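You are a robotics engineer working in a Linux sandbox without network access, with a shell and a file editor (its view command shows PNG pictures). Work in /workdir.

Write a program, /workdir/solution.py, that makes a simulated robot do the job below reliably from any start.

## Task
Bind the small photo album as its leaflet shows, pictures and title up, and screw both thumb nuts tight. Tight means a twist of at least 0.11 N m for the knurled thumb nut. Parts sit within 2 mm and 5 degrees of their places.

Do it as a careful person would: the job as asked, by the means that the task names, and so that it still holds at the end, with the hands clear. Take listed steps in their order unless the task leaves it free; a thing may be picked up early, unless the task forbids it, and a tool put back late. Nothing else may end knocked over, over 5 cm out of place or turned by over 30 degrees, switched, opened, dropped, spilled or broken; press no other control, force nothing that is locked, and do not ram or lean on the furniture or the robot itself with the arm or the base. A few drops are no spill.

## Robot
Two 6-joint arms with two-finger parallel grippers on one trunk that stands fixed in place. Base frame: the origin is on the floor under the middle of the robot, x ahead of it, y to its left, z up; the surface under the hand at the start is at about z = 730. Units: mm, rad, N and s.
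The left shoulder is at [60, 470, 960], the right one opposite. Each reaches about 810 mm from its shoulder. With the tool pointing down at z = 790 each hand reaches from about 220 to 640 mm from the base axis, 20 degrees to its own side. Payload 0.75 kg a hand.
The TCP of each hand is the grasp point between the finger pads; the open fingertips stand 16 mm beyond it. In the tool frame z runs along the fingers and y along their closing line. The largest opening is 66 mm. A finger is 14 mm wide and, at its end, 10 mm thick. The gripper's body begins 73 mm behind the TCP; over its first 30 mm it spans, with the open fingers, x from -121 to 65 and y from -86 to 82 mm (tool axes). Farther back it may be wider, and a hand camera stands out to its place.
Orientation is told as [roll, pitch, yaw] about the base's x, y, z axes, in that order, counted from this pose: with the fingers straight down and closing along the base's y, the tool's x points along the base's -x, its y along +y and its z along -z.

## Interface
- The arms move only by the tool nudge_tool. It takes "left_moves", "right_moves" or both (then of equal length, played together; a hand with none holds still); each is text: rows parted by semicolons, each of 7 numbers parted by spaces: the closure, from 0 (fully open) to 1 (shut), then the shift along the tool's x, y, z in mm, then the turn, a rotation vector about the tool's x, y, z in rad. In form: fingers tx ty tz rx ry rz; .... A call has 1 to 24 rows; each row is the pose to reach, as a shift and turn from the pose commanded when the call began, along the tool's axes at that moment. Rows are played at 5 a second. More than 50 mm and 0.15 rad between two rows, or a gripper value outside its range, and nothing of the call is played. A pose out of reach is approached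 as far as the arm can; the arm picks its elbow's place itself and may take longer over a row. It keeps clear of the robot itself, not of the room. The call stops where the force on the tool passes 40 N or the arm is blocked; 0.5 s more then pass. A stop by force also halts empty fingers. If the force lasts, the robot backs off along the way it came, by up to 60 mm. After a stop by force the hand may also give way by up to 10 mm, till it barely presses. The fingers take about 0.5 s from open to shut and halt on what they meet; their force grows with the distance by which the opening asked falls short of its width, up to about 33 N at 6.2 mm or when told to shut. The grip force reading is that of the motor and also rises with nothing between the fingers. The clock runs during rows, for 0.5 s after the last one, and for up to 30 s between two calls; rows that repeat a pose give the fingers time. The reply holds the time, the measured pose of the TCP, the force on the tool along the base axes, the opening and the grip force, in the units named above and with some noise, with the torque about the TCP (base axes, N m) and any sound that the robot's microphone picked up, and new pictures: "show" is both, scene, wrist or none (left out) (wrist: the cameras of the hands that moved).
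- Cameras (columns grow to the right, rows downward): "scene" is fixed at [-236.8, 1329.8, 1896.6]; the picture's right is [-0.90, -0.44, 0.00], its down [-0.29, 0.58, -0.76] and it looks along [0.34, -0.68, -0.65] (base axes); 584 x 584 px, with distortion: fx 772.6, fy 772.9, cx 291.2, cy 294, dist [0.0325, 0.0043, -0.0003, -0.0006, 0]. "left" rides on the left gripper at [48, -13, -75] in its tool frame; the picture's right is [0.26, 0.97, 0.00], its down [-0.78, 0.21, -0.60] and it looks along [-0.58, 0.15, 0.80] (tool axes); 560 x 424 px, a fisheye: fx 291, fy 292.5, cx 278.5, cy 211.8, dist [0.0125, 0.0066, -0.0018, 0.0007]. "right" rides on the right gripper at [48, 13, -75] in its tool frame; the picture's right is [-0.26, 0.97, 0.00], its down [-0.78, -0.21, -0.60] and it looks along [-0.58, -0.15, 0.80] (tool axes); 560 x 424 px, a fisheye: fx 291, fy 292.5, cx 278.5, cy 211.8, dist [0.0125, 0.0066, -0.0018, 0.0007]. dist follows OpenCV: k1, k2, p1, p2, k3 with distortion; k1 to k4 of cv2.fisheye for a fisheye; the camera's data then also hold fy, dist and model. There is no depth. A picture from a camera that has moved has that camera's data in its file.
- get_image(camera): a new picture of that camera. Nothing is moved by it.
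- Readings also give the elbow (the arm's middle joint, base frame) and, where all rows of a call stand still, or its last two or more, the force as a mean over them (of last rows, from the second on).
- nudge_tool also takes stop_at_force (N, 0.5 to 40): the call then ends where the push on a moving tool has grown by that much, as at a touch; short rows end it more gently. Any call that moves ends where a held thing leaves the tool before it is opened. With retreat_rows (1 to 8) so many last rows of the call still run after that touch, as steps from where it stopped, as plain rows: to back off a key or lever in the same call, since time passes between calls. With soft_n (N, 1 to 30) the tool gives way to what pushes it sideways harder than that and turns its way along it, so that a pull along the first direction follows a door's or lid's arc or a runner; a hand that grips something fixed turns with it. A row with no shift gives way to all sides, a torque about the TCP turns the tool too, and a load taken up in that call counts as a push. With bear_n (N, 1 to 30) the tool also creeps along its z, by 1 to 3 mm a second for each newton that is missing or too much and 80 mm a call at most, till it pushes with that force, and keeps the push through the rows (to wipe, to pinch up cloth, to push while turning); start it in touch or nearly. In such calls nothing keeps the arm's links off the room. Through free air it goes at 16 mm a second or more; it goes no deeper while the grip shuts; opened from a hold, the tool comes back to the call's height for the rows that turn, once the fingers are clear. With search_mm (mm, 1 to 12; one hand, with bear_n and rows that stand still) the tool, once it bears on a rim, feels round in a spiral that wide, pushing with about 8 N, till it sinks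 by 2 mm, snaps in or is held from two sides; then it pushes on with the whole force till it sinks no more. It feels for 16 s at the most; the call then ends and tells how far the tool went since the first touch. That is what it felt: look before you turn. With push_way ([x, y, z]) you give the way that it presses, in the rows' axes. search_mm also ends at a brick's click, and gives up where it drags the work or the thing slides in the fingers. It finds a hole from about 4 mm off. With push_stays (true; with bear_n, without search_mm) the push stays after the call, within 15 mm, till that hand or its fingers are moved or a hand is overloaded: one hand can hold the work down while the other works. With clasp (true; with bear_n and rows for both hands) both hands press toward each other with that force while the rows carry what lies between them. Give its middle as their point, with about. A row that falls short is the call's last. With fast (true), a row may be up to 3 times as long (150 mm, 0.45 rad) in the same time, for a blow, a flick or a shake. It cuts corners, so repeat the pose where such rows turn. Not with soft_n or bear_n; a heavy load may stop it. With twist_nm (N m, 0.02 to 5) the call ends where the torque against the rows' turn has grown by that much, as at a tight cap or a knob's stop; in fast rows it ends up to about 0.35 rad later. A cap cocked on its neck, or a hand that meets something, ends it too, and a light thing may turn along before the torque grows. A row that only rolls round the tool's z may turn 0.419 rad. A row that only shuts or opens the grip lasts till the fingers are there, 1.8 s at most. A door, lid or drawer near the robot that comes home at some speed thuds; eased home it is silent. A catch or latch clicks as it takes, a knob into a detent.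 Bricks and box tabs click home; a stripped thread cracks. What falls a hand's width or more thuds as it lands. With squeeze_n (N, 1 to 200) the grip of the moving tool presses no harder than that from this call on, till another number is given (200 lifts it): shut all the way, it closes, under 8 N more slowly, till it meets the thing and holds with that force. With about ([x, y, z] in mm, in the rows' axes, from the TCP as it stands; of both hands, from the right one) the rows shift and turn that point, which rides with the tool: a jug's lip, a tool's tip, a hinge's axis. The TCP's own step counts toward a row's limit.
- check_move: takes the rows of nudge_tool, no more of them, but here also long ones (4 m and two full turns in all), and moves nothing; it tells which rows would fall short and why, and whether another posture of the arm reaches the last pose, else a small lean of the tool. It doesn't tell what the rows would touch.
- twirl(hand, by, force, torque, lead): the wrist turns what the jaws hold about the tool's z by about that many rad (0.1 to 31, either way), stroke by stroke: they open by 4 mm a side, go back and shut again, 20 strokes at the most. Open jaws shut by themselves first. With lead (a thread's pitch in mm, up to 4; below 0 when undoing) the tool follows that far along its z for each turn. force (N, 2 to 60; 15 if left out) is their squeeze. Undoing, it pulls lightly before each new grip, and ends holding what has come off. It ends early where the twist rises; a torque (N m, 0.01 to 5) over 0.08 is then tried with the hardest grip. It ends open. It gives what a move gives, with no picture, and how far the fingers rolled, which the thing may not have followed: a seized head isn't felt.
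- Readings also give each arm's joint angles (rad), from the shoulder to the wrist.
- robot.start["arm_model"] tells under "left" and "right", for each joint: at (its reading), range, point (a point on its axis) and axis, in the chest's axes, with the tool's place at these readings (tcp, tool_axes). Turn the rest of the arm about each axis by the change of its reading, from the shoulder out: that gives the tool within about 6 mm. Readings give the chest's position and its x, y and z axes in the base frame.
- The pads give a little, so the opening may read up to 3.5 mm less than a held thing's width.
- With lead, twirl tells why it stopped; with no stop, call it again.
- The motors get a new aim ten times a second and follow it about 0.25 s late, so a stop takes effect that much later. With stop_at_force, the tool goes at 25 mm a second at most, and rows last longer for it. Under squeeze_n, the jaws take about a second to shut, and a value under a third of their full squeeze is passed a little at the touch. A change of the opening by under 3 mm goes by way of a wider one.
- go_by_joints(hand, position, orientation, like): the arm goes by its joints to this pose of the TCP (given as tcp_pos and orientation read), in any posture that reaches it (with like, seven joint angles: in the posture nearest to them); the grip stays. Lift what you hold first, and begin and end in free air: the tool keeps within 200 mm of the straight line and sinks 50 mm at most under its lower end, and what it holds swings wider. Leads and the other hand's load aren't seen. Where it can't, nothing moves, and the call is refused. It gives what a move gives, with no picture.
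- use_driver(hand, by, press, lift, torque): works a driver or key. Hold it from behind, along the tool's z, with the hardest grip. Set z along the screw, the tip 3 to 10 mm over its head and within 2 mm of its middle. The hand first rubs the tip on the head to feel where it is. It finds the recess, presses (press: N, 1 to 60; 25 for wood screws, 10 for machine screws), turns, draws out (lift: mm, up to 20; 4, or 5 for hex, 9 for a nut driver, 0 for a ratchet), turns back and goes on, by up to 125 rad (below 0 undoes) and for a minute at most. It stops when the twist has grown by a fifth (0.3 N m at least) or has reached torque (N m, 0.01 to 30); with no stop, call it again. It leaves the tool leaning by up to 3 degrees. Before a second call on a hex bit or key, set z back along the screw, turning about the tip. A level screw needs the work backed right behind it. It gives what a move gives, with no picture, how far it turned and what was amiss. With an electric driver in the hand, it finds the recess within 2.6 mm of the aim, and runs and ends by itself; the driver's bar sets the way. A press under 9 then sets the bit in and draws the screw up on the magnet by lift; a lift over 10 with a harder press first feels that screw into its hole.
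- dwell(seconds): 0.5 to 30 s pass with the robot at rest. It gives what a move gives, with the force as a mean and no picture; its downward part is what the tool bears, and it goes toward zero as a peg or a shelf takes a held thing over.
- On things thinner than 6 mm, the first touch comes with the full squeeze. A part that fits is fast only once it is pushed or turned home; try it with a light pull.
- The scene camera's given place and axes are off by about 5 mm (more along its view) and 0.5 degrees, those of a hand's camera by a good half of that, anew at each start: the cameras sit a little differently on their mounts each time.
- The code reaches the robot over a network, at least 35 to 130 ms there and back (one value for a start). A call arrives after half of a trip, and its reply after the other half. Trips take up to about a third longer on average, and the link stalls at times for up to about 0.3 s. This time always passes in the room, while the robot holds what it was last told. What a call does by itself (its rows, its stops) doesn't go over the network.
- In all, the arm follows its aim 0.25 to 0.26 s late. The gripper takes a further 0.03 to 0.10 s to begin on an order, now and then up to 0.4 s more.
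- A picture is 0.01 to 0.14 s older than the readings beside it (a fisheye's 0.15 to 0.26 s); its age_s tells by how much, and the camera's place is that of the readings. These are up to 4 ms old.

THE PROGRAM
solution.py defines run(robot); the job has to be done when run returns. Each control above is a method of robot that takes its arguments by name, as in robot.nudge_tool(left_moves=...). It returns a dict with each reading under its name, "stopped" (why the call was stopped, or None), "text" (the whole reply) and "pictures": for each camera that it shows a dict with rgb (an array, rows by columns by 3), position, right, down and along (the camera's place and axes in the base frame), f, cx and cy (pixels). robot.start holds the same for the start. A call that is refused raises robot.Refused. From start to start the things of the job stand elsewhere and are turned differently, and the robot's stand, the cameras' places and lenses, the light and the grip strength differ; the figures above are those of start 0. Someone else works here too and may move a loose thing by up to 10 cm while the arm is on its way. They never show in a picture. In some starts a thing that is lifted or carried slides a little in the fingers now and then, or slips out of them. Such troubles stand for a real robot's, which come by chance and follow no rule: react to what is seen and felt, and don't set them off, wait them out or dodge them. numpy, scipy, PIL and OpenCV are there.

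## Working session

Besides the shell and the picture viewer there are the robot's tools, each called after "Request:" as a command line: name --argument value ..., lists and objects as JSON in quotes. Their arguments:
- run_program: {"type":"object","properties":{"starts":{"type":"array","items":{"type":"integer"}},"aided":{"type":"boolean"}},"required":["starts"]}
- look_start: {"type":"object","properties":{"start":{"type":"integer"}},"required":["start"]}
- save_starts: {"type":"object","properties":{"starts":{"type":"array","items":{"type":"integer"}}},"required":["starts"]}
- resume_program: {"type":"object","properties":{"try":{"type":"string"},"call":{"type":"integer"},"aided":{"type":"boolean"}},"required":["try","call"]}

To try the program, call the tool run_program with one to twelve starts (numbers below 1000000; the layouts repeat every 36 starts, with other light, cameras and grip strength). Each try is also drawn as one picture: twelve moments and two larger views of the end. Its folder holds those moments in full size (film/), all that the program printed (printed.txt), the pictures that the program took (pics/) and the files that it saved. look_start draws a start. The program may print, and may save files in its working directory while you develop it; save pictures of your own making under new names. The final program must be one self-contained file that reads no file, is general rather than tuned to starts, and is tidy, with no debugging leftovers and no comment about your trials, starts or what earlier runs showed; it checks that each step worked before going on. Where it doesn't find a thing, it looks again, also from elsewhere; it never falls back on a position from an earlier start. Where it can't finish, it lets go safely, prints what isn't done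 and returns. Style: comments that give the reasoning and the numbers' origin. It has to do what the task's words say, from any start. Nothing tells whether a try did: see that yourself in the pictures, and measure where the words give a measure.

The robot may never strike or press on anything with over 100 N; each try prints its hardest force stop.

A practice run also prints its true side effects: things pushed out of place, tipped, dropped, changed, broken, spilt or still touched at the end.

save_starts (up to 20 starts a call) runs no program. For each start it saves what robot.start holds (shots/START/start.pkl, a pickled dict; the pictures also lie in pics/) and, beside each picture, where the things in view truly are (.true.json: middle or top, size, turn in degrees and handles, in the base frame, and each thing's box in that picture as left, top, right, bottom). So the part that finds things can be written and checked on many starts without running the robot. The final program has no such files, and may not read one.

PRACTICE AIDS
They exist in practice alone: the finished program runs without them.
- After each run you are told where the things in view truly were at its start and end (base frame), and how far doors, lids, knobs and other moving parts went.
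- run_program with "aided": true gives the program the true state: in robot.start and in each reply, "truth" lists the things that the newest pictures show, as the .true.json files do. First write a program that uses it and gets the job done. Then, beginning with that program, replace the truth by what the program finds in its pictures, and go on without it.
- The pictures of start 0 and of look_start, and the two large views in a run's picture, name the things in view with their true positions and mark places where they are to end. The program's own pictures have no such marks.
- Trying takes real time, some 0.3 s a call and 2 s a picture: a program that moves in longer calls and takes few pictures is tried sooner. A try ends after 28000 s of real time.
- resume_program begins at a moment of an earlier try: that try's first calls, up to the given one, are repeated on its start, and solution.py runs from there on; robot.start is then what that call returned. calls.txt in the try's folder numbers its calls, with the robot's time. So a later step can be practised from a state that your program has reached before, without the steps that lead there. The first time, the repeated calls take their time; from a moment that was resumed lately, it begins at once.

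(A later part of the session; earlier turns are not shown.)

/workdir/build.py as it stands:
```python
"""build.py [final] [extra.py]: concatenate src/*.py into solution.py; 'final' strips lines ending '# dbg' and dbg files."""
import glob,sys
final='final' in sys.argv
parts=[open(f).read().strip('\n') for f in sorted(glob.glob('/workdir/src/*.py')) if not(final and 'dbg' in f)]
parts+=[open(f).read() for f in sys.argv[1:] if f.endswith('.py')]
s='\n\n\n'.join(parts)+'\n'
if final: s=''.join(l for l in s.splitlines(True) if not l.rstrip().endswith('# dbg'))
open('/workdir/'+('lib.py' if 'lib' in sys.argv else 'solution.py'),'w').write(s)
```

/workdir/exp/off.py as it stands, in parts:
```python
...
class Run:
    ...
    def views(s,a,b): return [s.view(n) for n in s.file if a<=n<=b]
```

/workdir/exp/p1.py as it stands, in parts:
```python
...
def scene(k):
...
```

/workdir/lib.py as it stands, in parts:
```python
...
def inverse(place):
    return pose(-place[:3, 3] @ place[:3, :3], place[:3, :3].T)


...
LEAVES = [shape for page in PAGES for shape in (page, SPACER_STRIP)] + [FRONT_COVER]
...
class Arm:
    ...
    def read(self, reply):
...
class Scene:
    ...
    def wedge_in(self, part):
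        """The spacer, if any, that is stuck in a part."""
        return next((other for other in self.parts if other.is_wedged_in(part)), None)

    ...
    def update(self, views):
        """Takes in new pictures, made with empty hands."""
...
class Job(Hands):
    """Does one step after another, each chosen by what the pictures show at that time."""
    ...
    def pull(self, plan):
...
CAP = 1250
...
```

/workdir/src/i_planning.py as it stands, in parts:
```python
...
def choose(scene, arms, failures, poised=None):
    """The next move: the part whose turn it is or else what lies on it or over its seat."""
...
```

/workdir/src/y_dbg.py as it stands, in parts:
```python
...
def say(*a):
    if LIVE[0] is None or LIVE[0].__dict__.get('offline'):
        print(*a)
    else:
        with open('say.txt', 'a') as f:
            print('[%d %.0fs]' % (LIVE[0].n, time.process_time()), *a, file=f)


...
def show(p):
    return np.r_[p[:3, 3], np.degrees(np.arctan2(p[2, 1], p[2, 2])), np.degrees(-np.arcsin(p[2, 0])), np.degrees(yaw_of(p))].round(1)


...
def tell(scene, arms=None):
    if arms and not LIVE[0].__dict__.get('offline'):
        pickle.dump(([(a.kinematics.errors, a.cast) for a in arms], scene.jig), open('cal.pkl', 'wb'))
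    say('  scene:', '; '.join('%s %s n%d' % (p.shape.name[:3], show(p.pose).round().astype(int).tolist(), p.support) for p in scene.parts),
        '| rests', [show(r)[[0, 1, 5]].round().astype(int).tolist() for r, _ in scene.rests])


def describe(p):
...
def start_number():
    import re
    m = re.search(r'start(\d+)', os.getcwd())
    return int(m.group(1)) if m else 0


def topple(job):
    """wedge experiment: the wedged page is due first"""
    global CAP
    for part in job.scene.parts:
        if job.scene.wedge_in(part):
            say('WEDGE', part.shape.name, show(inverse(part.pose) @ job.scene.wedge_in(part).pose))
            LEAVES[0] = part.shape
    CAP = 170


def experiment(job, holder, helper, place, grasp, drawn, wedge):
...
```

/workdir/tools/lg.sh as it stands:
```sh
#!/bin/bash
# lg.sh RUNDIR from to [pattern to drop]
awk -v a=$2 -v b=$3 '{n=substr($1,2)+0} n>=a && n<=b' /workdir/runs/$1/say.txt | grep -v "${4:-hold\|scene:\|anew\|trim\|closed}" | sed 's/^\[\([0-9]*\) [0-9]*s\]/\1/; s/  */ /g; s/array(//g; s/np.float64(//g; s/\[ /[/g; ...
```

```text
truly, at the start (base frame, mm): blue album page middle [491.0, 194.0, 748.0], turned -4.0 degrees; album spacer middle [301.0, 306.0, 745.0], turned 102.0 degrees; orange album page middle [474.0, -73.0, 748.0], turned -4.0 degrees; album spacer middle [442.0, 470.0, 736.0], turned 106.0 degrees; yellow album page middle [400.0, 432.0, 751.0], turned 143.0 degrees; album spacer middle [544.0, 355.0, 741.0], turned -112.0 degrees; green album page middle [480.0, 16.0, 748.0], turned -4.0 degrees; album spacer middle [398.0, 386.0, 751.0], turned -81.0 degrees; album front cover middle [486.0, 105.0, 748.0], turned -4.0 degrees; knurled thumb nut middle [363.0, 203.0, 737.0], turned -146.0 degrees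; knurled thumb nut middle [211.0, 18.0, 737.0], turned -101.0 degrees; album back cover middle [285.0, 100.0, 762.0], turned -90.0 degrees; spacer rest middle [332.0, 376.0, 738.0], turned 9.0 degrees; page rest middle [486.0, 105.0, 738.0], turned -94.0 degrees; pink mailer right inner wall middle [320.0, 518.0, 731.0], turned to -0.0 degrees (shut 90.0, open 0.0)
truly, at the end (base frame, mm): blue album page middle [284.0, 99.0, 750.0], turned -90.0 degrees; album spacer middle [306.0, 99.0, 751.0], turned -90.0 degrees; orange album page middle [300.0, -85.0, 732.0], turned 165.0 degrees; album spacer middle [442.0, 470.0, 736.0], turned 106.0 degrees; yellow album page middle [400.0, 432.0, 751.0], turned 143.0 degrees; album spacer middle [544.0, 355.0, 741.0], turned -112.0 degrees; green album page middle [480.0, 16.0, 748.0], turned -4.0 degrees; album spacer middle [398.0, 386.0, 751.0], turned -81.0 degrees; album front cover middle [486.0, 105.0, 748.0], turned -4.0 degrees; knurled thumb nut middle [363.0, 203.0, 737.0], turned -146.0 degrees; pink mailer right inner wall middle [320.0, 518.0, 731.0], turned to -0.0 degrees (shut 90.0, open 0.0); pink mailer right wall top middle [320.0, 548.0, 731.0], turned to -0.0 degrees (shut 90.0, open 0.0); pink mailer right outer wall middle [320.0, 579.0, 731.0], turned to -0.0 degrees (shut 90.0, open 0.0); pink mailer right back ear middle [395.0, 589.0, 731.0], turned to 0.0 degrees (shut 90.0, open 0.0); spacer rest middle [332.0, 376.0, 738.0], turned 9.0 degrees; pink mailer right front ear middle [244.0, 589.0, 731.0], turned to -0.0 degrees (shut 90.0, open 0.0)
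truly, parts that move: pink mailer right inner wall turns from 90 (shut) to 0 (open) degrees: -0 at the start, -0 to -0 on the way, -0 at the end; pink mailer right wall top turns from 90 (shut) to 0 (open) degrees: -0 at the start, -0 to -0 on the way, -0 at the end; pink mailer right outer wall turns from 90 (shut) to 0 (open) degrees: -0 at the start, -0 to -0 on the way, -0 at the end; pink mailer right back ear turns from 90 (shut) to 0 (open) degrees: 0 at the start, 0 to 0 on the way, 0 at the end; pink mailer right front ear turns from 90 (shut) to 0 (open) degrees: -0 at the start, -0 to -0 on the way, -0 at the end; pink mailer right lid wing turns from 90 (shut) to 0 (open) degrees: 0 at the start, 0 to 0 on the way, 0 at the end
setbacks 0 calls 191 cpu 44
Not done: the orange page isn't on the posts; the spacer isn't on the posts; the yellow page isn't on the posts; the spacer isn't on the posts; the green page isn't on the posts; the spacer isn't on the posts; the front cover isn't on the posts; a thumb nut isn't tight; a thumb nut isn't tight.

start 55: the program ran to its end; ended at 435 s after 196 calls; force stops 0; side effects: none; picture: runs/028_start55/film.png
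truly, at the start (base frame, mm): blue album page middle [496.0, 29.0, 748.0], turned 8.0 degrees; album spacer middle [308.0, 202.0, 747.0], turned -78.0 degrees; orange album page middle [329.0, -236.0, 740.0], turned 166.0 degrees; album spacer middle [325.0, 278.0, 759.0], turned -61.0 degrees; yellow album page middle [399.0, 243.0, 745.0], turned 8.0 degrees; album spacer middle [433.0, 119.0, 741.0], turned 27.0 degrees; green album page middle [511.0, -139.0, 748.0], turned 178.0 degrees; album spacer middle [495.0, 127.0, 747.0], turned 27.0 degrees; album front cover middle [548.0, -49.0, 748.0], turned 3.0 degrees; knurled thumb nut middle [276.0, -15.0, 737.0], turned 103.0 degrees; knurled thumb nut middle [312.0, -266.0, 737.0], turned -109.0 degrees; album back cover middle [335.0, -50.0, 762.0], turned -90.0 degrees; page rest middle [548.0, -49.0, 738.0], turned -87.0 degrees; spacer rest middle [373.0, 216.0, 738.0], turned 12.0 degrees; pink mailer right inner wall middle [369.0, 368.0, 731.0], turned to -0.0 degrees (shut 90.0, open 0.0); pink mailer right wall top middle [369.0, 398.0, 731.0], turned to -0.0 degrees (shut 90.0, open 0.0)
truly, at the end (base frame, mm): blue album page middle [496.0, 29.0, 748.0], turned 8.0 degrees; album spacer middle [314.0, 203.0, 747.0], turned -85.0 degrees; orange album page middle [330.0, -235.0, 739.0], turned 166.0 degrees; album spacer middle [353.0, -258.0, 747.0], turned 80.0 degrees; yellow album page middle [318.0, -180.0, 749.0], turned 147.0 degrees; album spacer middle [421.0, 124.0, 731.0], turned 36.0 degrees; green album page middle [511.0, -139.0, 748.0], turned 178.0 degrees; album spacer middle [479.0, 133.0, 739.0], turned 85.0 degrees; album front cover middle [548.0, -49.0, 748.0], turned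 3.0 degrees; knurled thumb nut middle [276.0, -15.0, 737.0], turned 103.0 degrees; knurled thumb nut middle [312.0, -266.0, 737.0], turned -109.0 degrees; pink mailer front wall middle [293.0, 545.0, 731.0], turned to 0.0 degrees (shut 90.0, open 0.0); pink mailer middle [369.0, 545.0, 731.0], turned -90.0 degrees; pink mailer right front ear middle [294.0, 439.0, 731.0], turned to -0.0 degrees (shut 90.0, open 0.0); pink mailer right outer wall middle [369.0, 429.0, 731.0], turned to -0.0 degrees (shut 90.0, open 0.0); pink mailer right wall top middle [369.0, 398.0, 731.0], turned to -0.0 degrees (shut 90.0, open 0.0)
truly, parts that move: pink mailer right inner wall turns from 90 (shut) to 0 (open) degrees: -0 at the start, -0 to -0 on the way, -0 at the end; pink mailer right wall top turns from 90 (shut) to 0 (open) degrees: -0 at the start, -0 to -0 on the way, -0 at the end; pink mailer right front ear turns from 90 (shut) to 0 (open) degrees: -0 at the start, -0 to -0 on the way, -0 at the end; pink mailer right outer wall turns from 90 (shut) to 0 (open) degrees: -0 at the start, -0 to -0 on the way, -0 at the end; pink mailer right back ear turns from 90 (shut) to 0 (open) degrees: 0 at the start, 0 to 0 on the way, 0 at the end; pink mailer right lid wing turns from 90 (shut) to 0 (open) degrees: 0 at the start, 0 to 0 on the way, 0 at the end; pink mailer back wall turns from 90 (shut) to 0 (open) degrees: -0 at the start, -0 to -0 on the way, -0 at the end; pink mailer front wall turns from 90 (shut) to 0 (open) degrees: 0 at the start, 0 to 0 on the way, 0 at the end
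setbacks 2 calls 191 cpu 46
The last setback was that the right hand was stopped in row 6 (left hand): the held thing left the tool; the commanded pose is now the measured one.
Not done: the yellow page isn't on the posts; the spacer isn't on the posts; the orange page isn't on the posts; the spacer isn't on the posts; the yellow page isn't on the posts; the spacer isn't on the posts; the green page isn't on the posts; the spacer isn't on the posts; the front cover isn't on the posts; a thumb nut isn't tight; a thumb nut isn't tight.

start 56: the program ran to its end; ended at 242 s after 107 calls; force stops 0; side effects: none; picture: runs/028_start56/film.png
truly, at the start (base frame, mm): blue album page middle [308.0, 224.0, 747.0], turned -87.0 degrees; album spacer middle [523.0, 62.0, 747.0], turned 171.0 degrees; orange album page middle [531.0, -198.0, 748.0], turned 30.0 degrees; album spacer middle [357.0, 282.0, 747.0], turned -88.0 degrees; yellow album page middle [477.0, 293.0, 746.0], turned 70.0 degrees; album spacer middle [401.0, 283.0, 747.0], turned -88.0 degrees; green album page middle [566.0, -88.0, 748.0], turned 4.0 degrees; album spacer middle [506.0, 340.0, 742.0], turned 7.0 degrees; album front cover middle [560.0, 1.0, 748.0], turned 4.0 degrees; knurled thumb nut middle [323.0, -136.0, 737.0], turned -153.0 degrees; knurled thumb nut middle [344.0, -193.0, 737.0], turned -137.0 degrees; album back cover middle [385.0, 0.0, 762.0], turned -90.0 degrees; spacer rest middle [379.0, 282.0, 738.0], turned 2.0 degrees; page rest middle [560.0, 1.0, 738.0], turned -86.0 degrees; pink mailer right inner wall middle [420.0, 418.0, 731.0], turned to -0.0 degrees (shut 90.0, open 0.0); pink mailer right wall top middle [420.0, 448.0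, 731.0], turned to -0.0 degrees (shut 90.0, open 0.0)
truly, at the end (base frame, mm): blue album page middle [308.0, 224.0, 747.0], turned -87.0 degrees; album spacer middle [523.0, 62.0, 747.0], turned 171.0 degrees; orange album page middle [531.0, -198.0, 748.0], turned 30.0 degrees; album spacer middle [357.0, 282.0, 747.0], turned -88.0 degrees; yellow album page middle [540.0, 142.0, 748.0], turned 18.0 degrees; album spacer middle [401.0, 283.0, 747.0], turned -88.0 degrees; green album page middle [566.0, -88.0, 748.0], turned 4.0 degrees; album spacer middle [596.0, 148.0, 749.0], turned -42.0 degrees; album front cover middle [560.0, 1.0, 748.0], turned 4.0 degrees; knurled thumb nut middle [323.0, -136.0, 737.0], turned -153.0 degrees; knurled thumb nut middle [344.0, -193.0, 737.0], turned -137.0 degrees; pink mailer right outer wall middle [420.0, 479.0, 731.0], turned to -0.0 degrees (shut 90.0, open 0.0); pink mailer right wall top middle [420.0, 448.0, 731.0], turned to -0.0 degrees (shut 90.0, open 0.0); pink mailer right inner wall middle [420.0, 418.0, 731.0], turned to -0.0 degrees (shut 90.0, open 0.0); pink mailer middle [420.0, 595.0, 731.0], turned -90.0 degrees; pink mailer right back ear middle [495.0, 489.0, 731.0], turned to 0.0 degrees (shut 90.0, open 0.0)
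truly, parts that move: pink mailer right inner wall turns from 90 (shut) to 0 (open) degrees: -0 at the start, -0 to -0 on the way, -0 at the end; pink mailer right wall top turns from 90 (shut) to 0 (open) degrees: -0 at the start, -0 to -0 on the way, -0 at the end; pink mailer right front ear turns from 90 (shut) to 0 (open) degrees: -0 at the start, -0 to -0 on the way, -0 at the end; pink mailer right outer wall turns from 90 (shut) to 0 (open) degrees: -0 at the start, -0 to -0 on the way, -0 at the end; pink mailer right back ear turns from 90 (shut) to 0 (open) degrees: 0 at the start, 0 to 0 on the way, 0 at the end; pink mailer right lid wing turns from 90 (shut) to 0 (open) degrees: 0 at the start, 0 to 0 on the way, 0 at the end; pink mailer front wall turns from 90 (shut) to 0 (open) degrees: 0 at the start, 0 to 0 on the way, 0 at the end
setbacks 1 calls 93 cpu 31
The last setback was that the right hand was stopped in row 4 (right hand): the arm was blocked; the commanded pose is now the measured one.
Not done: the yellow page isn't on the posts; the spacer isn't on the posts; the orange page isn't on the posts; the spacer isn't on the posts; the yellow page isn't on the posts; the spacer isn't on the posts; the green page isn't on the posts; the spacer isn't on the posts; the front cover isn't on the posts; a thumb nut isn't tight; a thumb nut isn't tight.

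start 60: the program ran to its end; ended at 402 s after 190 calls; force stops 0; side effects: none; picture: runs/028_start60/film.png
truly, at the start (base frame, mm): blue album page middle [529.0, 238.0, 744.0], turned 90.0 degrees; album spacer middle [278.0, 476.0, 743.0], turned -93.0 degrees; orange album page middle [397.0, -82.0, 741.0], turned 3.0 degrees; album spacer middle [311.0, 395.0, 747.0], turned -96.0 degrees; yellow album page middle [420.0, 431.0, 750.0], turned 159.0 degrees; album spacer middle [521.0, 297.0, 748.0], turned -20.0 degrees; green album page middle [525.0, 18.0, 748.0], turned -2.0 degrees; album spacer middle [398.0, 386.0, 747.0], turned -96.0 degrees; album front cover middle [527.0, 107.0, 748.0], turned -2.0 degrees; knurled thumb nut middle [631.0, -107.0, 737.0], turned -145.0 degrees; knurled thumb nut middle [299.0, -127.0, 738.0], turned -31.0 degrees; spacer rest middle [332.0, 392.0, 738.0], turned -6.0 degrees; album back cover middle [335.0, 100.0, 762.0], turned -90.0 degrees; page rest middle [527.0, 107.0, 738.0], turned -92.0 degrees; pink mailer right inner wall middle [370.0, 518.0, 731.0], turned to -0.0 degrees (shut 90.0, open 0.0); pink mailer right wall top middle [370.0, 548.0, 731.0], turned to -0.0 degrees (shut 90.0, open 0.0)
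truly, at the end (base frame, mm): blue album page middle [379.0, 8.0, 752.0], turned -148.0 degrees; album spacer middle [278.0, 476.0, 743.0], turned -93.0 degrees; orange album page middle [397.0, -83.0, 741.0], turned 2.0 degrees; album spacer middle [311.0, 395.0, 747.0], turned -96.0 degrees; yellow album page middle [420.0, 431.0, 750.0], turned 160.0 degrees; album spacer middle [333.0, -30.0, 747.0], turned 101.0 degrees; green album page middle [522.0, 18.0, 748.0], turned 0.0 degrees; album spacer middle [398.0, 386.0, 747.0], turned -96.0 degrees; album front cover middle [522.0, 107.0, 748.0], turned 0.0 degrees; knurled thumb nut middle [631.0, -107.0, 737.0], turned -145.0 degrees; knurled thumb nut middle [299.0, -127.0, 738.0], turned -31.0 degrees; pink mailer right inner wall middle [370.0, 518.0, 731.0], turned to -0.0 degrees (shut 90.0, open 0.0); pink mailer right wall top middle [370.0, 548.0, 731.0], turned to -0.0 degrees (shut 90.0, open 0.0); pink mailer right outer wall middle [370.0, 579.0, 731.0], turned to -0.0 degrees (shut 90.0, open 0.0); spacer rest middle [332.0, 392.0, 738.0], turned -6.0 degrees; pink mailer right front ear middle [294.0, 589.0, 731.0], turned to -0.0 degrees (shut 90.0, open 0.0)
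truly, parts that move: pink mailer right inner wall turns from 90 (shut) to 0 (open) degrees: -0 at the start, -0 to -0 on the way, -0 at the end; pink mailer right wall top turns from 90 (shut) to 0 (open) degrees: -0 at the start, -0 to -0 on the way, -0 at the end; pink mailer right front ear turns from 90 (shut) to 0 (open) degrees: -0 at the start, -0 to -0 on the way, -0 at the end; pink mailer right outer wall turns from 90 (shut) to 0 (open) degrees: -0 at the start, -0 to -0 on the way, -0 at the end; pink mailer right back ear turns from 90 (shut) to 0 (open) degrees: 0 at the start, 0 to 0 on the way, 0 at the end
setbacks 4 calls 185 cpu 48
The last setback was that the right hand was stopped in row 6 (left hand): the held thing left the tool; the commanded pose is now the measured one.
Not done: the blue page isn't on the posts; the spacer isn't on the posts; the orange page isn't on the posts; the spacer isn't on the posts; the yellow page isn't on the posts; the spacer isn't on the posts; the green page isn't on the posts; the spacer isn't on the posts; the front cover isn't on the posts; a thumb nut isn't tight; a thumb nut isn't tight.

start 64: the program ran to its end; ended at 378 s after 191 calls; force stops 0; side effects: none; picture: runs/028_start64/film.png
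truly, at the start (base frame, mm): blue album page middle [491.0, 194.0, 748.0], turned -4.0 degrees; album spacer middle [301.0, 306.0, 745.0], turned 102.0 degrees; orange album page middle [474.0, -73.0, 748.0], turned -4.0 degrees; album spacer middle [442.0, 470.0, 736.0], turned 106.0 degrees; yellow album page middle [400.0, 432.0, 751.0], turned 143.0 degrees; album spacer middle [544.0, 355.0, 741.0], turned -112.0 degrees; green album page middle [480.0, 16.0, 748.0], turned -4.0 degrees; album spacer middle [398.0, 386.0, 751.0], turned -81.0 degrees; album front cover middle [486.0, 105.0, 748.0], turned -4.0 degrees; knurled thumb nut middle [363.0, 203.0, 737.0], turned -146.0 degrees; knurled thumb nut middle [211.0, 18.0, 737.0], turned -101.0 degrees; album back cover middle [285.0, 100.0, 762.0], turned -90.0 degrees; page rest middle [486.0, 105.0, 738.0], turned -94.0 degrees; spacer rest middle [332.0, 376.0, 738.0], turned 9.0 degrees; pink mailer right inner wall middle [320.0, 518.0, 731.0], turned to -0.0 degrees (shut 90.0, open 0.0); pink mailer right wall top middle [320.0, 548.0, 731.0], turned to -0.0 degrees (shut 90.0, open 0.0)
truly, at the end (base frame, mm): blue album page middle [284.0, 100.0, 750.0], turned -90.0 degrees; album spacer middle [305.0, 100.0, 751.0], turned 90.0 degrees; orange album page middle [298.0, -88.0, 732.0], turned 165.0 degrees; album spacer middle [442.0, 470.0, 736.0], turned 106.0 degrees; yellow album page middle [400.0, 432.0, 751.0], turned 143.0 degrees; album spacer middle [544.0, 355.0, 741.0], turned -112.0 degrees; green album page middle [480.0, 16.0, 748.0], turned -4.0 degrees; album spacer middle [398.0, 386.0, 751.0], turned -81.0 degrees; album front cover middle [486.0, 105.0, 748.0],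 turned -4.0 degrees; knurled thumb nut middle [363.0, 203.0, 737.0], turned -146.0 degrees; pink mailer right inner wall middle [320.0, 518.0, 731.0], turned to -0.0 degrees (shut 90.0, open 0.0); pink mailer right wall top middle [320.0, 548.0, 731.0], turned to -0.0 degrees (shut 90.0, open 0.0); pink mailer right outer wall middle [320.0, 579.0, 731.0], turned to -0.0 degrees (shut 90.0, open 0.0); pink mailer right back ear middle [395.0, 589.0, 731.0], turned to 0.0 degrees (shut 90.0, open 0.0); pink mailer right front ear middle [244.0, 589.0, 731.0], turned to -0.0 degrees (shut 90.0, open 0.0); spacer rest middle [332.0, 376.0, 738.0], turned 9.0 degrees
truly, parts that move: pink mailer right inner wall turns from 90 (shut) to 0 (open) degrees: -0 at the start, -0 to -0 on the way, -0 at the end; pink mailer right wall top turns from 90 (shut) to 0 (open) degrees: -0 at the start, -0 to -0 on the way, -0 at the end; pink mailer right outer wall turns from 90 (shut) to 0 (open) degrees: -0 at the start, -0 to -0 on the way, -0 at the end; pink mailer right back ear turns from 90 (shut) to 0 (open) degrees: 0 at the start, 0 to 0 on the way, 0 at the end; pink mailer right lid wing turns from 90 (shut) to 0 (open) degrees: 0 at the start, 0 to 0 on the way, 0 at the end; pink mailer right front ear turns from 90 (shut) to 0 (open) degrees: -0 at the start, -0 to -0 on the way, -0 at the end
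setbacks 0 calls 186 cpu 41
Not done: the orange page isn't on the posts; the spacer isn't on the posts; the yellow page isn't on the posts; the spacer isn't on the posts; the green page isn't on the posts; the spacer isn't on the posts; the front cover isn't on the posts; a thumb nut isn't tight; a thumb nut isn't tight.

start 91: the program ran to its end; ended at 351 s after 175 calls; force stops 0; side effects: none; picture: runs/028_start91/film.png
truly, at the start (base frame, mm): blue album page middle [496.0, 29.0, 748.0], turned 8.0 degrees; album spacer middle [309.0, 202.0, 747.0], turned -78.0 degrees; orange album page middle [329.0, -236.0, 740.0], turned 166.0 degrees; album spacer middle [325.0, 278.0, 759.0], turned -62.0 degrees; yellow album page middle [399.0, 243.0, 745.0], turned 8.0 degrees; album spacer middle [433.0, 119.0, 741.0], turned 27.0 degrees; green album page middle [511.0, -140.0, 748.0], turned 178.0 degrees; album spacer middle [495.0, 127.0, 747.0], turned 27.0 degrees; album front cover middle [548.0, -50.0, 748.0], turned 3.0 degrees; knurled thumb nut middle [276.0, -15.0, 737.0], turned 103.0 degrees; knurled thumb nut middle [312.0, -266.0, 737.0], turned -109.0 degrees; album back cover middle [335.0, -50.0, 762.0], turned -90.0 degrees; spacer rest middle [373.0, 216.0, 738.0], turned 12.0 degrees; page rest middle [548.0, -50.0, 738.0], turned -87.0 degrees; pink mailer right inner wall middle [370.0, 368.0, 731.0], turned to -0.0 degrees (shut 90.0, open 0.0); pink mailer right wall top middle [370.0, 398.0, 731.0], turned to -0.0 degrees (shut 90.0, open 0.0)
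truly, at the end (base frame, mm): blue album page middle [496.0, 29.0, 748.0], turned 8.0 degrees; album spacer middle [308.0, 202.0, 747.0], turned -78.0 degrees; orange album page middle [329.0, -236.0, 740.0], turned 166.0 degrees; album spacer middle [569.0, 133.0, 751.0], turned 18.0 degrees; yellow album page middle [618.0, 199.0, 740.0], turned 87.0 degrees; album spacer middle [433.0, 119.0, 741.0], turned 27.0 degrees; green album page middle [510.0, -139.0, 748.0], turned 178.0 degrees; album spacer middle [337.0, 210.0, 747.0], turned 98.0 degrees; album front cover middle [548.0, -49.0, 748.0], turned 3.0 degrees; knurled thumb nut middle [276.0, -15.0, 737.0], turned 103.0 degrees; knurled thumb nut middle [312.0, -266.0, 737.0], turned -109.0 degrees; pink mailer front wall middle [293.0, 545.0, 731.0], turned to 0.0 degrees (shut 90.0, open 0.0); pink mailer middle [370.0, 545.0, 731.0], turned -90.0 degrees; pink mailer right front ear middle [294.0, 439.0, 731.0], turned to -0.0 degrees (shut 90.0, open 0.0); pink mailer right outer wall middle [370.0, 429.0, 731.0], turned to -0.0 degrees (shut 90.0, open 0.0); pink mailer right wall top middle [370.0, 398.0, 731.0], turned to -0.0 degrees (shut 90.0, open 0.0)
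truly, parts that move: pink mailer right inner wall turns from 90 (shut) to 0 (open) degrees: -0 at the start, -0 to -0 on the way, -0 at the end; pink mailer right wall top turns from 90 (shut) to 0 (open) degrees: -0 at the start, -0 to -0 on the way, -0 at the end; pink mailer right front ear turns from 90 (shut) to 0 (open) degrees: -0 at the start, -0 to -0 on the way, -0 at the end; pink mailer right outer wall turns from 90 (shut) to 0 (open) degrees: -0 at the start, -0 to -0 on the way, -0 at the end; pink mailer right back ear turns from 90 (shut) to 0 (open) degrees: 0 at the start, 0 to 0 on the way, 0 at the end; pink mailer right lid wing turns from 90 (shut) to 0 (open) degrees: 0 at the start, 0 to 0 on the way, 0 at the end; pink mailer back wall turns from 90 (shut) to 0 (open) degrees: -0 at the start, -0 to -0 on the way, -0 at the end; pink mailer front wall turns from 90 (shut) to 0 (open) degrees: 0 at the start, 0 to 0 on the way, 0 at the end
setbacks 1 calls 171 cpu 49
The last setback was that the left hand was stopped in row 24 (left hand): the held thing left the tool; the commanded pose is now the measured one.
Not done: the yellow page isn't on the posts; the spacer isn't on the posts; the orange page isn't on the posts; the spacer isn't on the posts; the yellow page isn't on the posts; the spacer isn't on the posts; the green page isn't on the posts; the spacer isn't on the posts; the front cover isn't on the posts; a thumb nut isn't tight; a thumb nut isn't tight.

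start 92: the program ran to its end; ended at 223 s after 99 calls; force stops 0; side effects: none; picture: runs/028_start92/film.png
truly, at the start (base frame, mm): blue album page middle [308.0, 224.0, 747.0], turned -87.0 degrees; album spacer middle [523.0, 62.0, 747.0], turned 171.0 degrees; orange album page middle [531.0, -198.0, 748.0], turned 30.0 degrees; album spacer middle [357.0, 282.0, 747.0], turned -88.0 degrees; yellow album page middle [477.0, 293.0, 746.0], turned 70.0 degrees; album spacer middle [401.0, 283.0, 747.0], turned -88.0 degrees; green album page middle [566.0, -88.0, 748.0], turned 4.0 degrees; album spacer middle [506.0, 340.0, 742.0], turned 7.0 degrees; album front cover middle [560.0, 1.0, 748.0], turned 4.0 degrees; knurled thumb nut middle [323.0, -136.0, 737.0], turned -153.0 degrees; knurled thumb nut middle [344.0, -193.0, 737.0], turned -137.0 degrees; album back cover middle [385.0, 0.0, 762.0], turned -90.0 degrees; spacer rest middle [379.0, 282.0, 738.0], turned 2.0 degrees; page rest middle [560.0, 1.0, 738.0], turned -86.0 degrees; pink mailer right inner wall middle [420.0, 418.0, 731.0], turned to -0.0 degrees (shut 90.0, open 0.0); pink mailer right wall top middle [420.0, 448.0, 731.0], turned to -0.0 degrees (shut 90.0, open 0.0)
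truly, at the end (base frame, mm): blue album page middle [308.0, 224.0, 747.0], turned -87.0 degrees; album spacer middle [523.0, 62.0, 747.0], turned 171.0 degrees; orange album page middle [531.0, -202.0, 748.0], turned 31.0 degrees; album spacer middle [357.0, 282.0, 747.0], turned -88.0 degrees; yellow album page middle [517.0, -185.0, 753.0], turned -57.0 degrees; album spacer middle [401.0, 283.0, 747.0], turned -88.0 degrees; green album page middle [566.0, -88.0, 748.0], turned 4.0 degrees; album spacer middle [539.0, -238.0, 754.0], turned -110.0 degrees; album front cover middle [560.0, 1.0, 748.0], turned 4.0 degrees; knurled thumb nut middle [323.0, -136.0, 737.0], turned -153.0 degrees; knurled thumb nut middle [344.0, -193.0, 737.0], turned -137.0 degrees; pink mailer right front ear middle [344.0, 489.0, 731.0], turned to -0.0 degrees (shut 90.0, open 0.0); pink mailer right outer wall middle [420.0, 479.0, 731.0], turned to -0.0 degrees (shut 90.0, open 0.0); pink mailer front wall middle [343.0, 595.0, 731.0], turned to 0.0 degrees (shut 90.0, open 0.0); pink mailer right wall top middle [420.0, 448.0, 731.0], turned to -0.0 degrees (shut 90.0, open 0.0); pink mailer right inner wall middle [420.0, 418.0, 731.0], turned to -0.0 degrees (shut 90.0, open 0.0)
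truly, parts that move: pink mailer right inner wall turns from 90 (shut) to 0 (open) degrees: -0 at the start, -0 to -0 on the way, -0 at the end; pink mailer right wall top turns from 90 (shut) to 0 (open) degrees: -0 at the start, -0 to -0 on the way, -0 at the end; pink mailer right front ear turns from 90 (shut) to 0 (open) degrees: -0 at the start, -0 to -0 on the way, -0 at the end; pink mailer right outer wall turns from 90 (shut) to 0 (open) degrees: -0 at the start, -0 to -0 on the way, -0 at the end; pink mailer right back ear turns from 90 (shut) to 0 (open) degrees: 0 at the start, 0 to 0 on the way, 0 at the end; pink mailer right lid wing turns from 90 (shut) to 0 (open) degrees: 0 at the start, 0 to 0 on the way, 0 at the end; pink mailer front wall turns from 90 (shut) to 0 (open) degrees: 0 at the start, 0 to 0 on the way, 0 at the end
setbacks 1 calls 94 cpu 29
The last setback was that the right hand can't reach [ 570. -332.  883.].
Not done: the yellow page isn't on the posts; the spacer isn't on the posts; the orange page isn't on the posts; the spacer isn't on the posts; the yellow page isn't on the posts; the spacer isn't on the posts; the green page isn't on the posts; the spacer isn't on the posts; the front cover isn't on the posts; a thumb nut isn't tight; a thumb nut isn't tight.

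start 96: the program ran to its end; ended at 299 s after 127 calls; force stops 0; side effects: none; picture: runs/028_start96/film.png
truly, at the start (base frame, mm): blue album page middle [529.0, 238.0, 744.0], turned 90.0 degrees; album spacer middle [278.0, 476.0, 743.0], turned -93.0 degrees; orange album page middle [397.0, -82.0, 741.0], turned 3.0 degrees; album spacer middle [311.0, 395.0, 747.0], turned -96.0 degrees; yellow album page middle [420.0, 431.0, 750.0], turned 159.0 degrees; album spacer middle [521.0, 297.0, 748.0], turned -20.0 degrees; green album page middle [525.0, 18.0, 748.0], turned -2.0 degrees; album spacer middle [398.0, 386.0, 747.0], turned -96.0 degrees; album front cover middle [527.0, 107.0, 748.0], turned -2.0 degrees; knurled thumb nut middle [631.0, -107.0, 737.0], turned -145.0 degrees; knurled thumb nut middle [299.0, -127.0, 738.0], turned -31.0 degrees; spacer rest middle [332.0, 392.0, 738.0], turned -6.0 degrees; album back cover middle [335.0, 100.0, 762.0], turned -90.0 degrees; page rest middle [527.0, 107.0, 738.0], turned -92.0 degrees; pink mailer right inner wall middle [370.0, 518.0, 731.0], turned to -0.0 degrees (shut 90.0, open 0.0); pink mailer right wall top middle [370.0, 548.0, 731.0], turned to -0.0 degrees (shut 90.0, open 0.0)
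truly, at the end (base frame, mm): blue album page middle [309.0, 60.0, 751.0], turned -125.0 degrees; album spacer middle [278.0, 476.0, 743.0], turned -93.0 degrees; orange album page middle [397.0, -83.0, 741.0], turned 2.0 degrees; album spacer middle [311.0, 395.0, 747.0], turned -96.0 degrees; yellow album page middle [420.0, 431.0, 750.0], turned 160.0 degrees; album spacer middle [281.0, 7.0, 750.0], turned 125.0 degrees; green album page middle [522.0, 18.0, 748.0], turned 0.0 degrees; album spacer middle [398.0, 386.0, 747.0], turned -96.0 degrees; album front cover middle [522.0, 107.0, 748.0], turned 0.0 degrees; knurled thumb nut middle [631.0, -107.0, 737.0], turned -145.0 degrees; knurled thumb nut middle [299.0, -127.0, 738.0], turned -31.0 degrees; pink mailer right inner wall middle [370.0, 518.0, 731.0], turned to -0.0 degrees (shut 90.0, open 0.0); pink mailer right wall top middle [370.0, 548.0, 731.0], turned to -0.0 degrees (shut 90.0, open 0.0); pink mailer right outer wall middle [370.0, 579.0, 731.0], turned to -0.0 degrees (shut 90.0, open 0.0); pink mailer right front ear middle [294.0, 589.0, 731.0], turned to -0.0 degrees (shut 90.0, open 0.0); spacer rest middle [332.0, 392.0, 738.0], turned -6.0 degrees
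truly, parts that move: pink mailer right inner wall turns from 90 (shut) to 0 (open) degrees: -0 at the start, -0 to -0 on the way, -0 at the end; pink mailer right wall top turns from 90 (shut) to 0 (open) degrees: -0 at the start, -0 to -0 on the way, -0 at the end; pink mailer right front ear turns from 90 (shut) to 0 (open) degrees: -0 at the start, -0 to -0 on the way, -0 at the end; pink mailer right outer wall turns from 90 (shut) to 0 (open) degrees: -0 at the start, -0 to -0 on the way, -0 at the end; pink mailer right back ear turns from 90 (shut) to 0 (open) degrees: 0 at the start, 0 to 0 on the way, 0 at the end
setbacks 2 calls 122 cpu 40
The last setback was that the right hand was stopped in row 4 (left hand): the held thing left the tool; the commanded pose is now the measured one.
Not done: the blue page isn't on the posts; the spacer isn't on the posts; the orange page isn't on the posts; the spacer isn't on the posts; the yellow page isn't on the posts; the spacer isn't on the posts; the green page isn't on the posts; the spacer isn't on the posts; the front cover isn't on the posts; a thumb nut isn't tight; a thumb nut isn't tight.

start 100: the program ran to its end; ended at 375 s after 191 calls; force stops 0; side effects: none; picture: runs/028_start100/film.png
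truly, at the start (base frame, mm): blue album page middle [491.0, 194.0, 748.0], turned -4.0 degrees; album spacer middle [301.0, 306.0, 745.0], turned 102.0 degrees; orange album page middle [474.0, -73.0, 748.0], turned -4.0 degrees; album spacer middle [442.0, 470.0, 736.0], turned 106.0 degrees; yellow album page middle [400.0, 432.0, 751.0], turned 143.0 degrees; album spacer middle [544.0, 355.0, 741.0], turned -112.0 degrees; green album page middle [480.0, 16.0, 748.0], turned -4.0 degrees; album spacer middle [398.0, 386.0, 751.0], turned -81.0 degrees; album front cover middle [486.0, 105.0, 748.0], turned -4.0 degrees; knurled thumb nut middle [363.0, 203.0, 737.0], turned -146.0 degrees; knurled thumb nut middle [211.0, 18.0, 737.0], turned -101.0 degrees; album back cover middle [285.0, 100.0, 762.0], turned -90.0 degrees; page rest middle [486.0, 105.0, 738.0], turned -94.0 degrees; spacer rest middle [332.0, 376.0, 738.0], turned 9.0 degrees; pink mailer right inner wall middle [320.0, 518.0, 731.0], turned to -0.0 degrees (shut 90.0, open 0.0); pink mailer right wall top middle [320.0, 548.0, 731.0], turned to -0.0 degrees (shut 90.0, open 0.0)
truly, at the end (base frame, mm): blue album page middle [284.0, 99.0, 750.0], turned -90.0 degrees; album spacer middle [307.0, 100.0, 751.0], turned 90.0 degrees; orange album page middle [394.0, -69.0, 744.0], turned -3.0 degrees; album spacer middle [442.0, 470.0, 736.0], turned 106.0 degrees; yellow album page middle [400.0, 432.0, 751.0], turned 143.0 degrees; album spacer middle [544.0, 355.0, 741.0], turned -112.0 degrees; green album page middle [480.0, 16.0, 748.0], turned -4.0 degrees; album spacer middle [398.0, 386.0, 751.0], turned -81.0 degrees; album front cover middle [486.0, 105.0, 748.0], turned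 -4.0 degrees; knurled thumb nut middle [363.0, 203.0, 737.0], turned -146.0 degrees; knurled thumb nut middle [211.0, 18.0, 737.0], turned -101.0 degrees; pink mailer right inner wall middle [320.0, 518.0, 731.0], turned to -0.0 degrees (shut 90.0, open 0.0); pink mailer right wall top middle [320.0, 548.0, 731.0], turned to -0.0 degrees (shut 90.0, open 0.0); pink mailer right outer wall middle [320.0, 579.0, 731.0], turned to -0.0 degrees (shut 90.0, open 0.0); pink mailer right back ear middle [395.0, 589.0, 731.0], turned to 0.0 degrees (shut 90.0, open 0.0); pink mailer right front ear middle [244.0, 589.0, 731.0], turned to -0.0 degrees (shut 90.0, open 0.0)
truly, parts that move: pink mailer right inner wall turns from 90 (shut) to 0 (open) degrees: -0 at the start, -0 to -0 on the way, -0 at the end; pink mailer right wall top turns from 90 (shut) to 0 (open) degrees: -0 at the start, -0 to -0 on the way, -0 at the end; pink mailer right outer wall turns from 90 (shut) to 0 (open) degrees: -0 at the start, -0 to -0 on the way, -0 at the end; pink mailer right back ear turns from 90 (shut) to 0 (open) degrees: 0 at the start, 0 to 0 on the way, 0 at the end; pink mailer right front ear turns from 90 (shut) to 0 (open) degrees: -0 at the start, -0 to -0 on the way, -0 at the end; pink mailer right lid wing turns from 90 (shut) to 0 (open) degrees: 0 at the start, 0 to 0 on the way, 0 at the end
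setbacks 0 calls 187 cpu 37
Not done: the orange page isn't on the posts; the spacer isn't on the posts; the yellow page isn't on the posts; the spacer isn't on the posts; the green page isn't on the posts; the spacer isn't on the posts; the front cover isn't on the posts; a thumb nut isn't tight; a thumb nut isn't tight.
```

```bash
cd /workdir
for k in 19 20 56 92 91; do echo "== $k"; W=175 tools/lg.sh 028_start$k 50 200 'hold\|scene:\|anew\|trim\|closed\|PLAN\|down\|calib\|SETB\|parting\|rider' | sed 's/\.[0-9]\+//g; s/\. / /g; s/\.\]/]/g' | head -17; done
```

```text
== 19
62 WEDGE yellow page [-67 46 3 -0 -1 109]
80 ! nudge_tool stopped in row 24 (left hand): the held thing left the tool
118 gripped [5 3 2 -0 0 1] 13
118 variant 0 way [-0 0 0]
118 start A [1 -0 -3] [-0 -0 -0] B [0 0 0] [0 0 0] FA [1 -1 2] FB [4 4 1] 56 13
119 pull 8 A [0 0 -3] [-0 0 -0] B [-0 1 0] [-0 -0 0] FA [2 -1 -0] FB [0 -7 1] 56 13
120 pull 16 A [2 4 -2] [0 0 -0] B [0 5 0] [0 -1 0] FA [-1 2 -1] FB [5 -12 -1] 56 13
121 pull 24 A [3 9 -1] [0 0 -1] B [1 11 -0] [0 -1 0] FA [-5 8 -0] FB [6 -18 -3] 56 13
122 pull 35 A [4 15 0] [0 1 -2] B [1 18 -0] [-0 -2 0] FA [-10 14 -1] FB [11 -23 -2] 56 14
123 pull 50 A [4 19 2] [1 1 -2] B [-4 33 -0] [-0 -1 1] FA [-12 15 -1] FB [10 -22 -5] 56 13
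125 ! nudge_tool stopped in row 7 (right hand): the held thing left the tool
== 20
54 WEDGE yellow page [54 -11 0 0 0 -63]
79 gripped [2 0 0 0 0 0] 14
79 variant 0 way [0 -0 0]
79 start A [-2 -0 -4] [0 0 -0] B [0 0 0] [0 0 0] FA [-3 2 2] FB [-1 -4 1] 56 14
80 pull 8 A [-1 -2 -3] [0 0 -0] B [0 -2 0] [0 0 0] FA [0 -1 0] FB [-0 9 -2] 56 14
81 pull 16 A [-1 -4 -3] [0 -0 -1] B [-0 -7 1] [0 0 0] FA [3 -3 -0] FB [-6 13 -2] 56 14
82 pull 24 A [-1 -7 -1] [0 -0 -2] B [0 -12 1] [0 1 0] FA [7 -7 -1] FB [-9 17 -1] 57 14
83 pull 35 A [-1 -11 0] [-0 -1 -2] B [4 -22 0] [0 1 0] FA [8 -11 -0] FB [-8 19 -4] 57 14
84 pull 50 A [-4 -13 0] [-0 -1 -3] B [15 -35 0] [0 1 -0] FA [7 -11 -0] FB [-5 17 -4] 57 14
86 pull 70 A [-4 -14 0] [-0 -1 -3] B [23 -55 -0] [-0 0 0] FA [7 -11 -0] FB [-4 16 -4] 59 14
87 ! nudge_tool stopped in row 5 (right hand): the held thing left the tool
== 56
54 WEDGE yellow page [54 -11 0 7 1 -63]
80 gripped [1 -0 -0 0 0 0] 14
80 variant 1 way [0 -0 0]
80 start A [-2 -1 -3] [0 0 -0] B [0 0 0] [0 0 0] FA [-1 0 1] FB [-2 -5 2] 56 14
81 pull 8 A [-2 -2 -3] [0 0 -0] B [0 -1 0] [-0 0 0] FA [-0 0 0] FB [-1 3 -1] 56 14
82 pull 16 A [-1 -3 -2] [0 -0 -0] B [1 -2 1] [0 0 0] FA [1 -1 0] FB [-9 3 -0] 56 14
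83 pull 24 A [-0 -5 -1] [-0 -0 -0] B [2 -4 3] [0 0 1] FA [5 -3 -0] FB [-15 3 0] 56 14
84 pull 35 A [0 -6 -0] [-0 -0 -1] B [5 -6 6] [0 0 2] FA [9 -6 -0] FB [-20 5 2] 56 14
85 pull 50 A [1 -6 1] [-0 -1 -1] B [7 -6 6] [0 1 3] FA [12 -8 -0] FB [-25 10 2] 56 14
87 pull 70 A [1 -7 1] [-0 -1 -0] B [10 -6 7] [0 1 5] FA [13 -9 -1] FB [-30 13 3] 56 14
88 ! nudge_tool stopped in row 4 (right hand): the arm was blocked
== 92
54 WEDGE yellow page [54 -12 -0 0 1 -63]
81 gripped [0 -0 1 0 -0 -0] 14
81 variant 2 way [0 -0 0]
81 start A [-0 1 -3] [0 0 0] B [0 0 0] [0 0 0] FA [-1 0 2] FB [-3 -3 1] 56 14
82 arc 10 A [0 1 -2] [-1 0 2] B [6 8 4] [-0 0 8] FA [-2 -0 2] FB [-8 -4 0] 56 15
83 arc 19 A [1 3 -2] [-1 0 2] B [12 16 5] [-0 0 18] FA [-0 0 1] FB [-11 -4 1] 57 17
84 arc 29 A [2 5 -1] [-1 -0 2] B [19 27 5] [-0 0 27] FA [2 0 0] FB [-13 -6 0] 57 19
85 arc 38 A [4 9 -1] [-1 -0 3] B [24 37 5] [-1 1 37] FA [2 1 0] FB [-15 -7 1] 57 21
86 arc 48 A [4 12 -1] [-1 -0 4] B [28 49 5] [-1 1 46] FA [3 2 1] FB [-16 -10 0] 58 22
88 pull 8 A [5 12 -1] [-1 -0 3] B [30 50 5] [-1 1 47] FA [5 2 1] FB [-17 -9 1] 58 22
89 pull 16 A [6 13 -1] [-1 -0 3] B [32 52 5] [-1 1 48] FA [7 1 -0] FB [-22 -11 0] 58 22
90 pull 24 A [7 13 -0] [-1 -0 3] B [34 53 5] [-0 1 49] FA [8 -0 0] FB [-23 -9 0] 58 21
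91 pull 35 A [8 14 1] [-1 -1 3] B [37 56 5] [-0 1 50] FA [13 0 -0] FB [-23 -1 0] 57 21
92 ! nudge_tool stopped in row 7 (left hand): the held thing left the tool
== 91
62 WEDGE yellow page [-67 46 3 -3 -0 109]
81 ! nudge_tool stopped in row 24 (left hand): the held thing left the tool
130 unseen
168 unseen
```

```bash
cd /workdir
python - <<'EOF'
s=open('/workdir/src/y_dbg.py').read()
s=s.replace('''    global CAP
    for part in job.scene.parts:
        if job.scene.wedge_in(part):
            say('WEDGE', part.shape.name, show(inverse(part.pose) @ job.scene.wedge_in(part).pose))
            LEAVES[0] = part.shape
    CAP = 170
''','''    global CAP
    for part in job.scene.parts:
        if job.scene.wedge_in(part):
            say('WEDGE', part.shape.name, show(inverse(part.pose) @ job.scene.wedge_in(part).pose))
            if start_number() % 36 in (19, 20, 24):
                LEAVES[0] = part.shape
                CAP = 170
''')
open('/workdir/src/y_dbg.py','w').write(s)
EOF
python build.py; python build.py lib; cd exp; cat > t29.py <<'EOF'
from off import *
R=Run('028_start28'); S=R.scene
S.update(R.views(0,56)); tell(S)
for n in range(10):
    S.stacked=LEAVES[:n]; print(describe(choose(S,R.arms,[])))
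EOF
python t29.py
```

```text
  scene: blu [498, 193, 748, -1, 0, -3] n557; spa [306, 304, 743, -4, -9, 102] n350; spa [552, 353, 736, 10, 1, 69] n260; spa [447, 469, 736, 16, 2, 106] n189; spa [403, 385, 753, 12, 3, 99] n166; ora [482, -74, 748, 0, 0, -4] n426; yel [405, 430, 750, 11, -8, 143] n283; gre [487, 15, 748, -1, 0, -3] n588; fro [494, 104, 748, -1, 0, -3] n516; thu [219, 16, 731, 0, -4, 0] n105; thu [370, 202, 732, 3, -6, 0] n99 | rests [[497, 104, 87], [340, 376, 9]]
Grasp blue page left cost 0.1 at [497.9 193.2 748.   -0.7  -0.2  -3.3] n557 off 15 tilt -0 ask 0 lift 0.0 direct
Grasp spacer left cost 0.0 at [552.1 353.2 735.9   9.9   1.4  68.6] n260 off 25 tilt 1 ask 10 lift 0.0 direct
Grasp orange page right cost 4.1 at [481.6 -73.7 748.   -0.1  -0.1  -3.5] n426 off 15 tilt -20 ask -0 lift 0.0 
Grasp spacer left cost 0.0 at [552.1 353.2 735.9   9.9   1.4  68.6] n260 off 25 tilt 1 ask 10 lift 0.0 direct
Grasp yellow page left cost 0.7 at [405.3 430.1 749.6  11.   -7.6 143.1] n283 off 15 tilt -8 ask 0 lift 0.0 direct
Grasp spacer left cost 0.0 at [552.1 353.2 735.9   9.9   1.4  68.6] n260 off 25 tilt 1 ask 10 lift 0.0 direct
Grasp green page left cost 1.7 at [487.1  15.1 748.2  -0.7  -0.2  -3.4] n588 off 45 tilt 5 ask -0 lift 0.0 direct
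Grasp spacer left cost 0.0 at [552.1 353.2 735.9   9.9   1.4  68.6] n260 off 15 tilt -1 ask -10 lift 0.0 direct
Grasp front cover left cost 0.2 at [493.6 104.2 747.7  -1.3  -0.1  -3.4] n516 off 15 tilt 0 ask -0 lift 0.0 direct
Grasp thumb nut left cost 0.2 at [370.3 201.9 731.7   2.7  -5.5  -0.1] n99 off -0 tilt -10 ask -5 lift 0.0 direct
```

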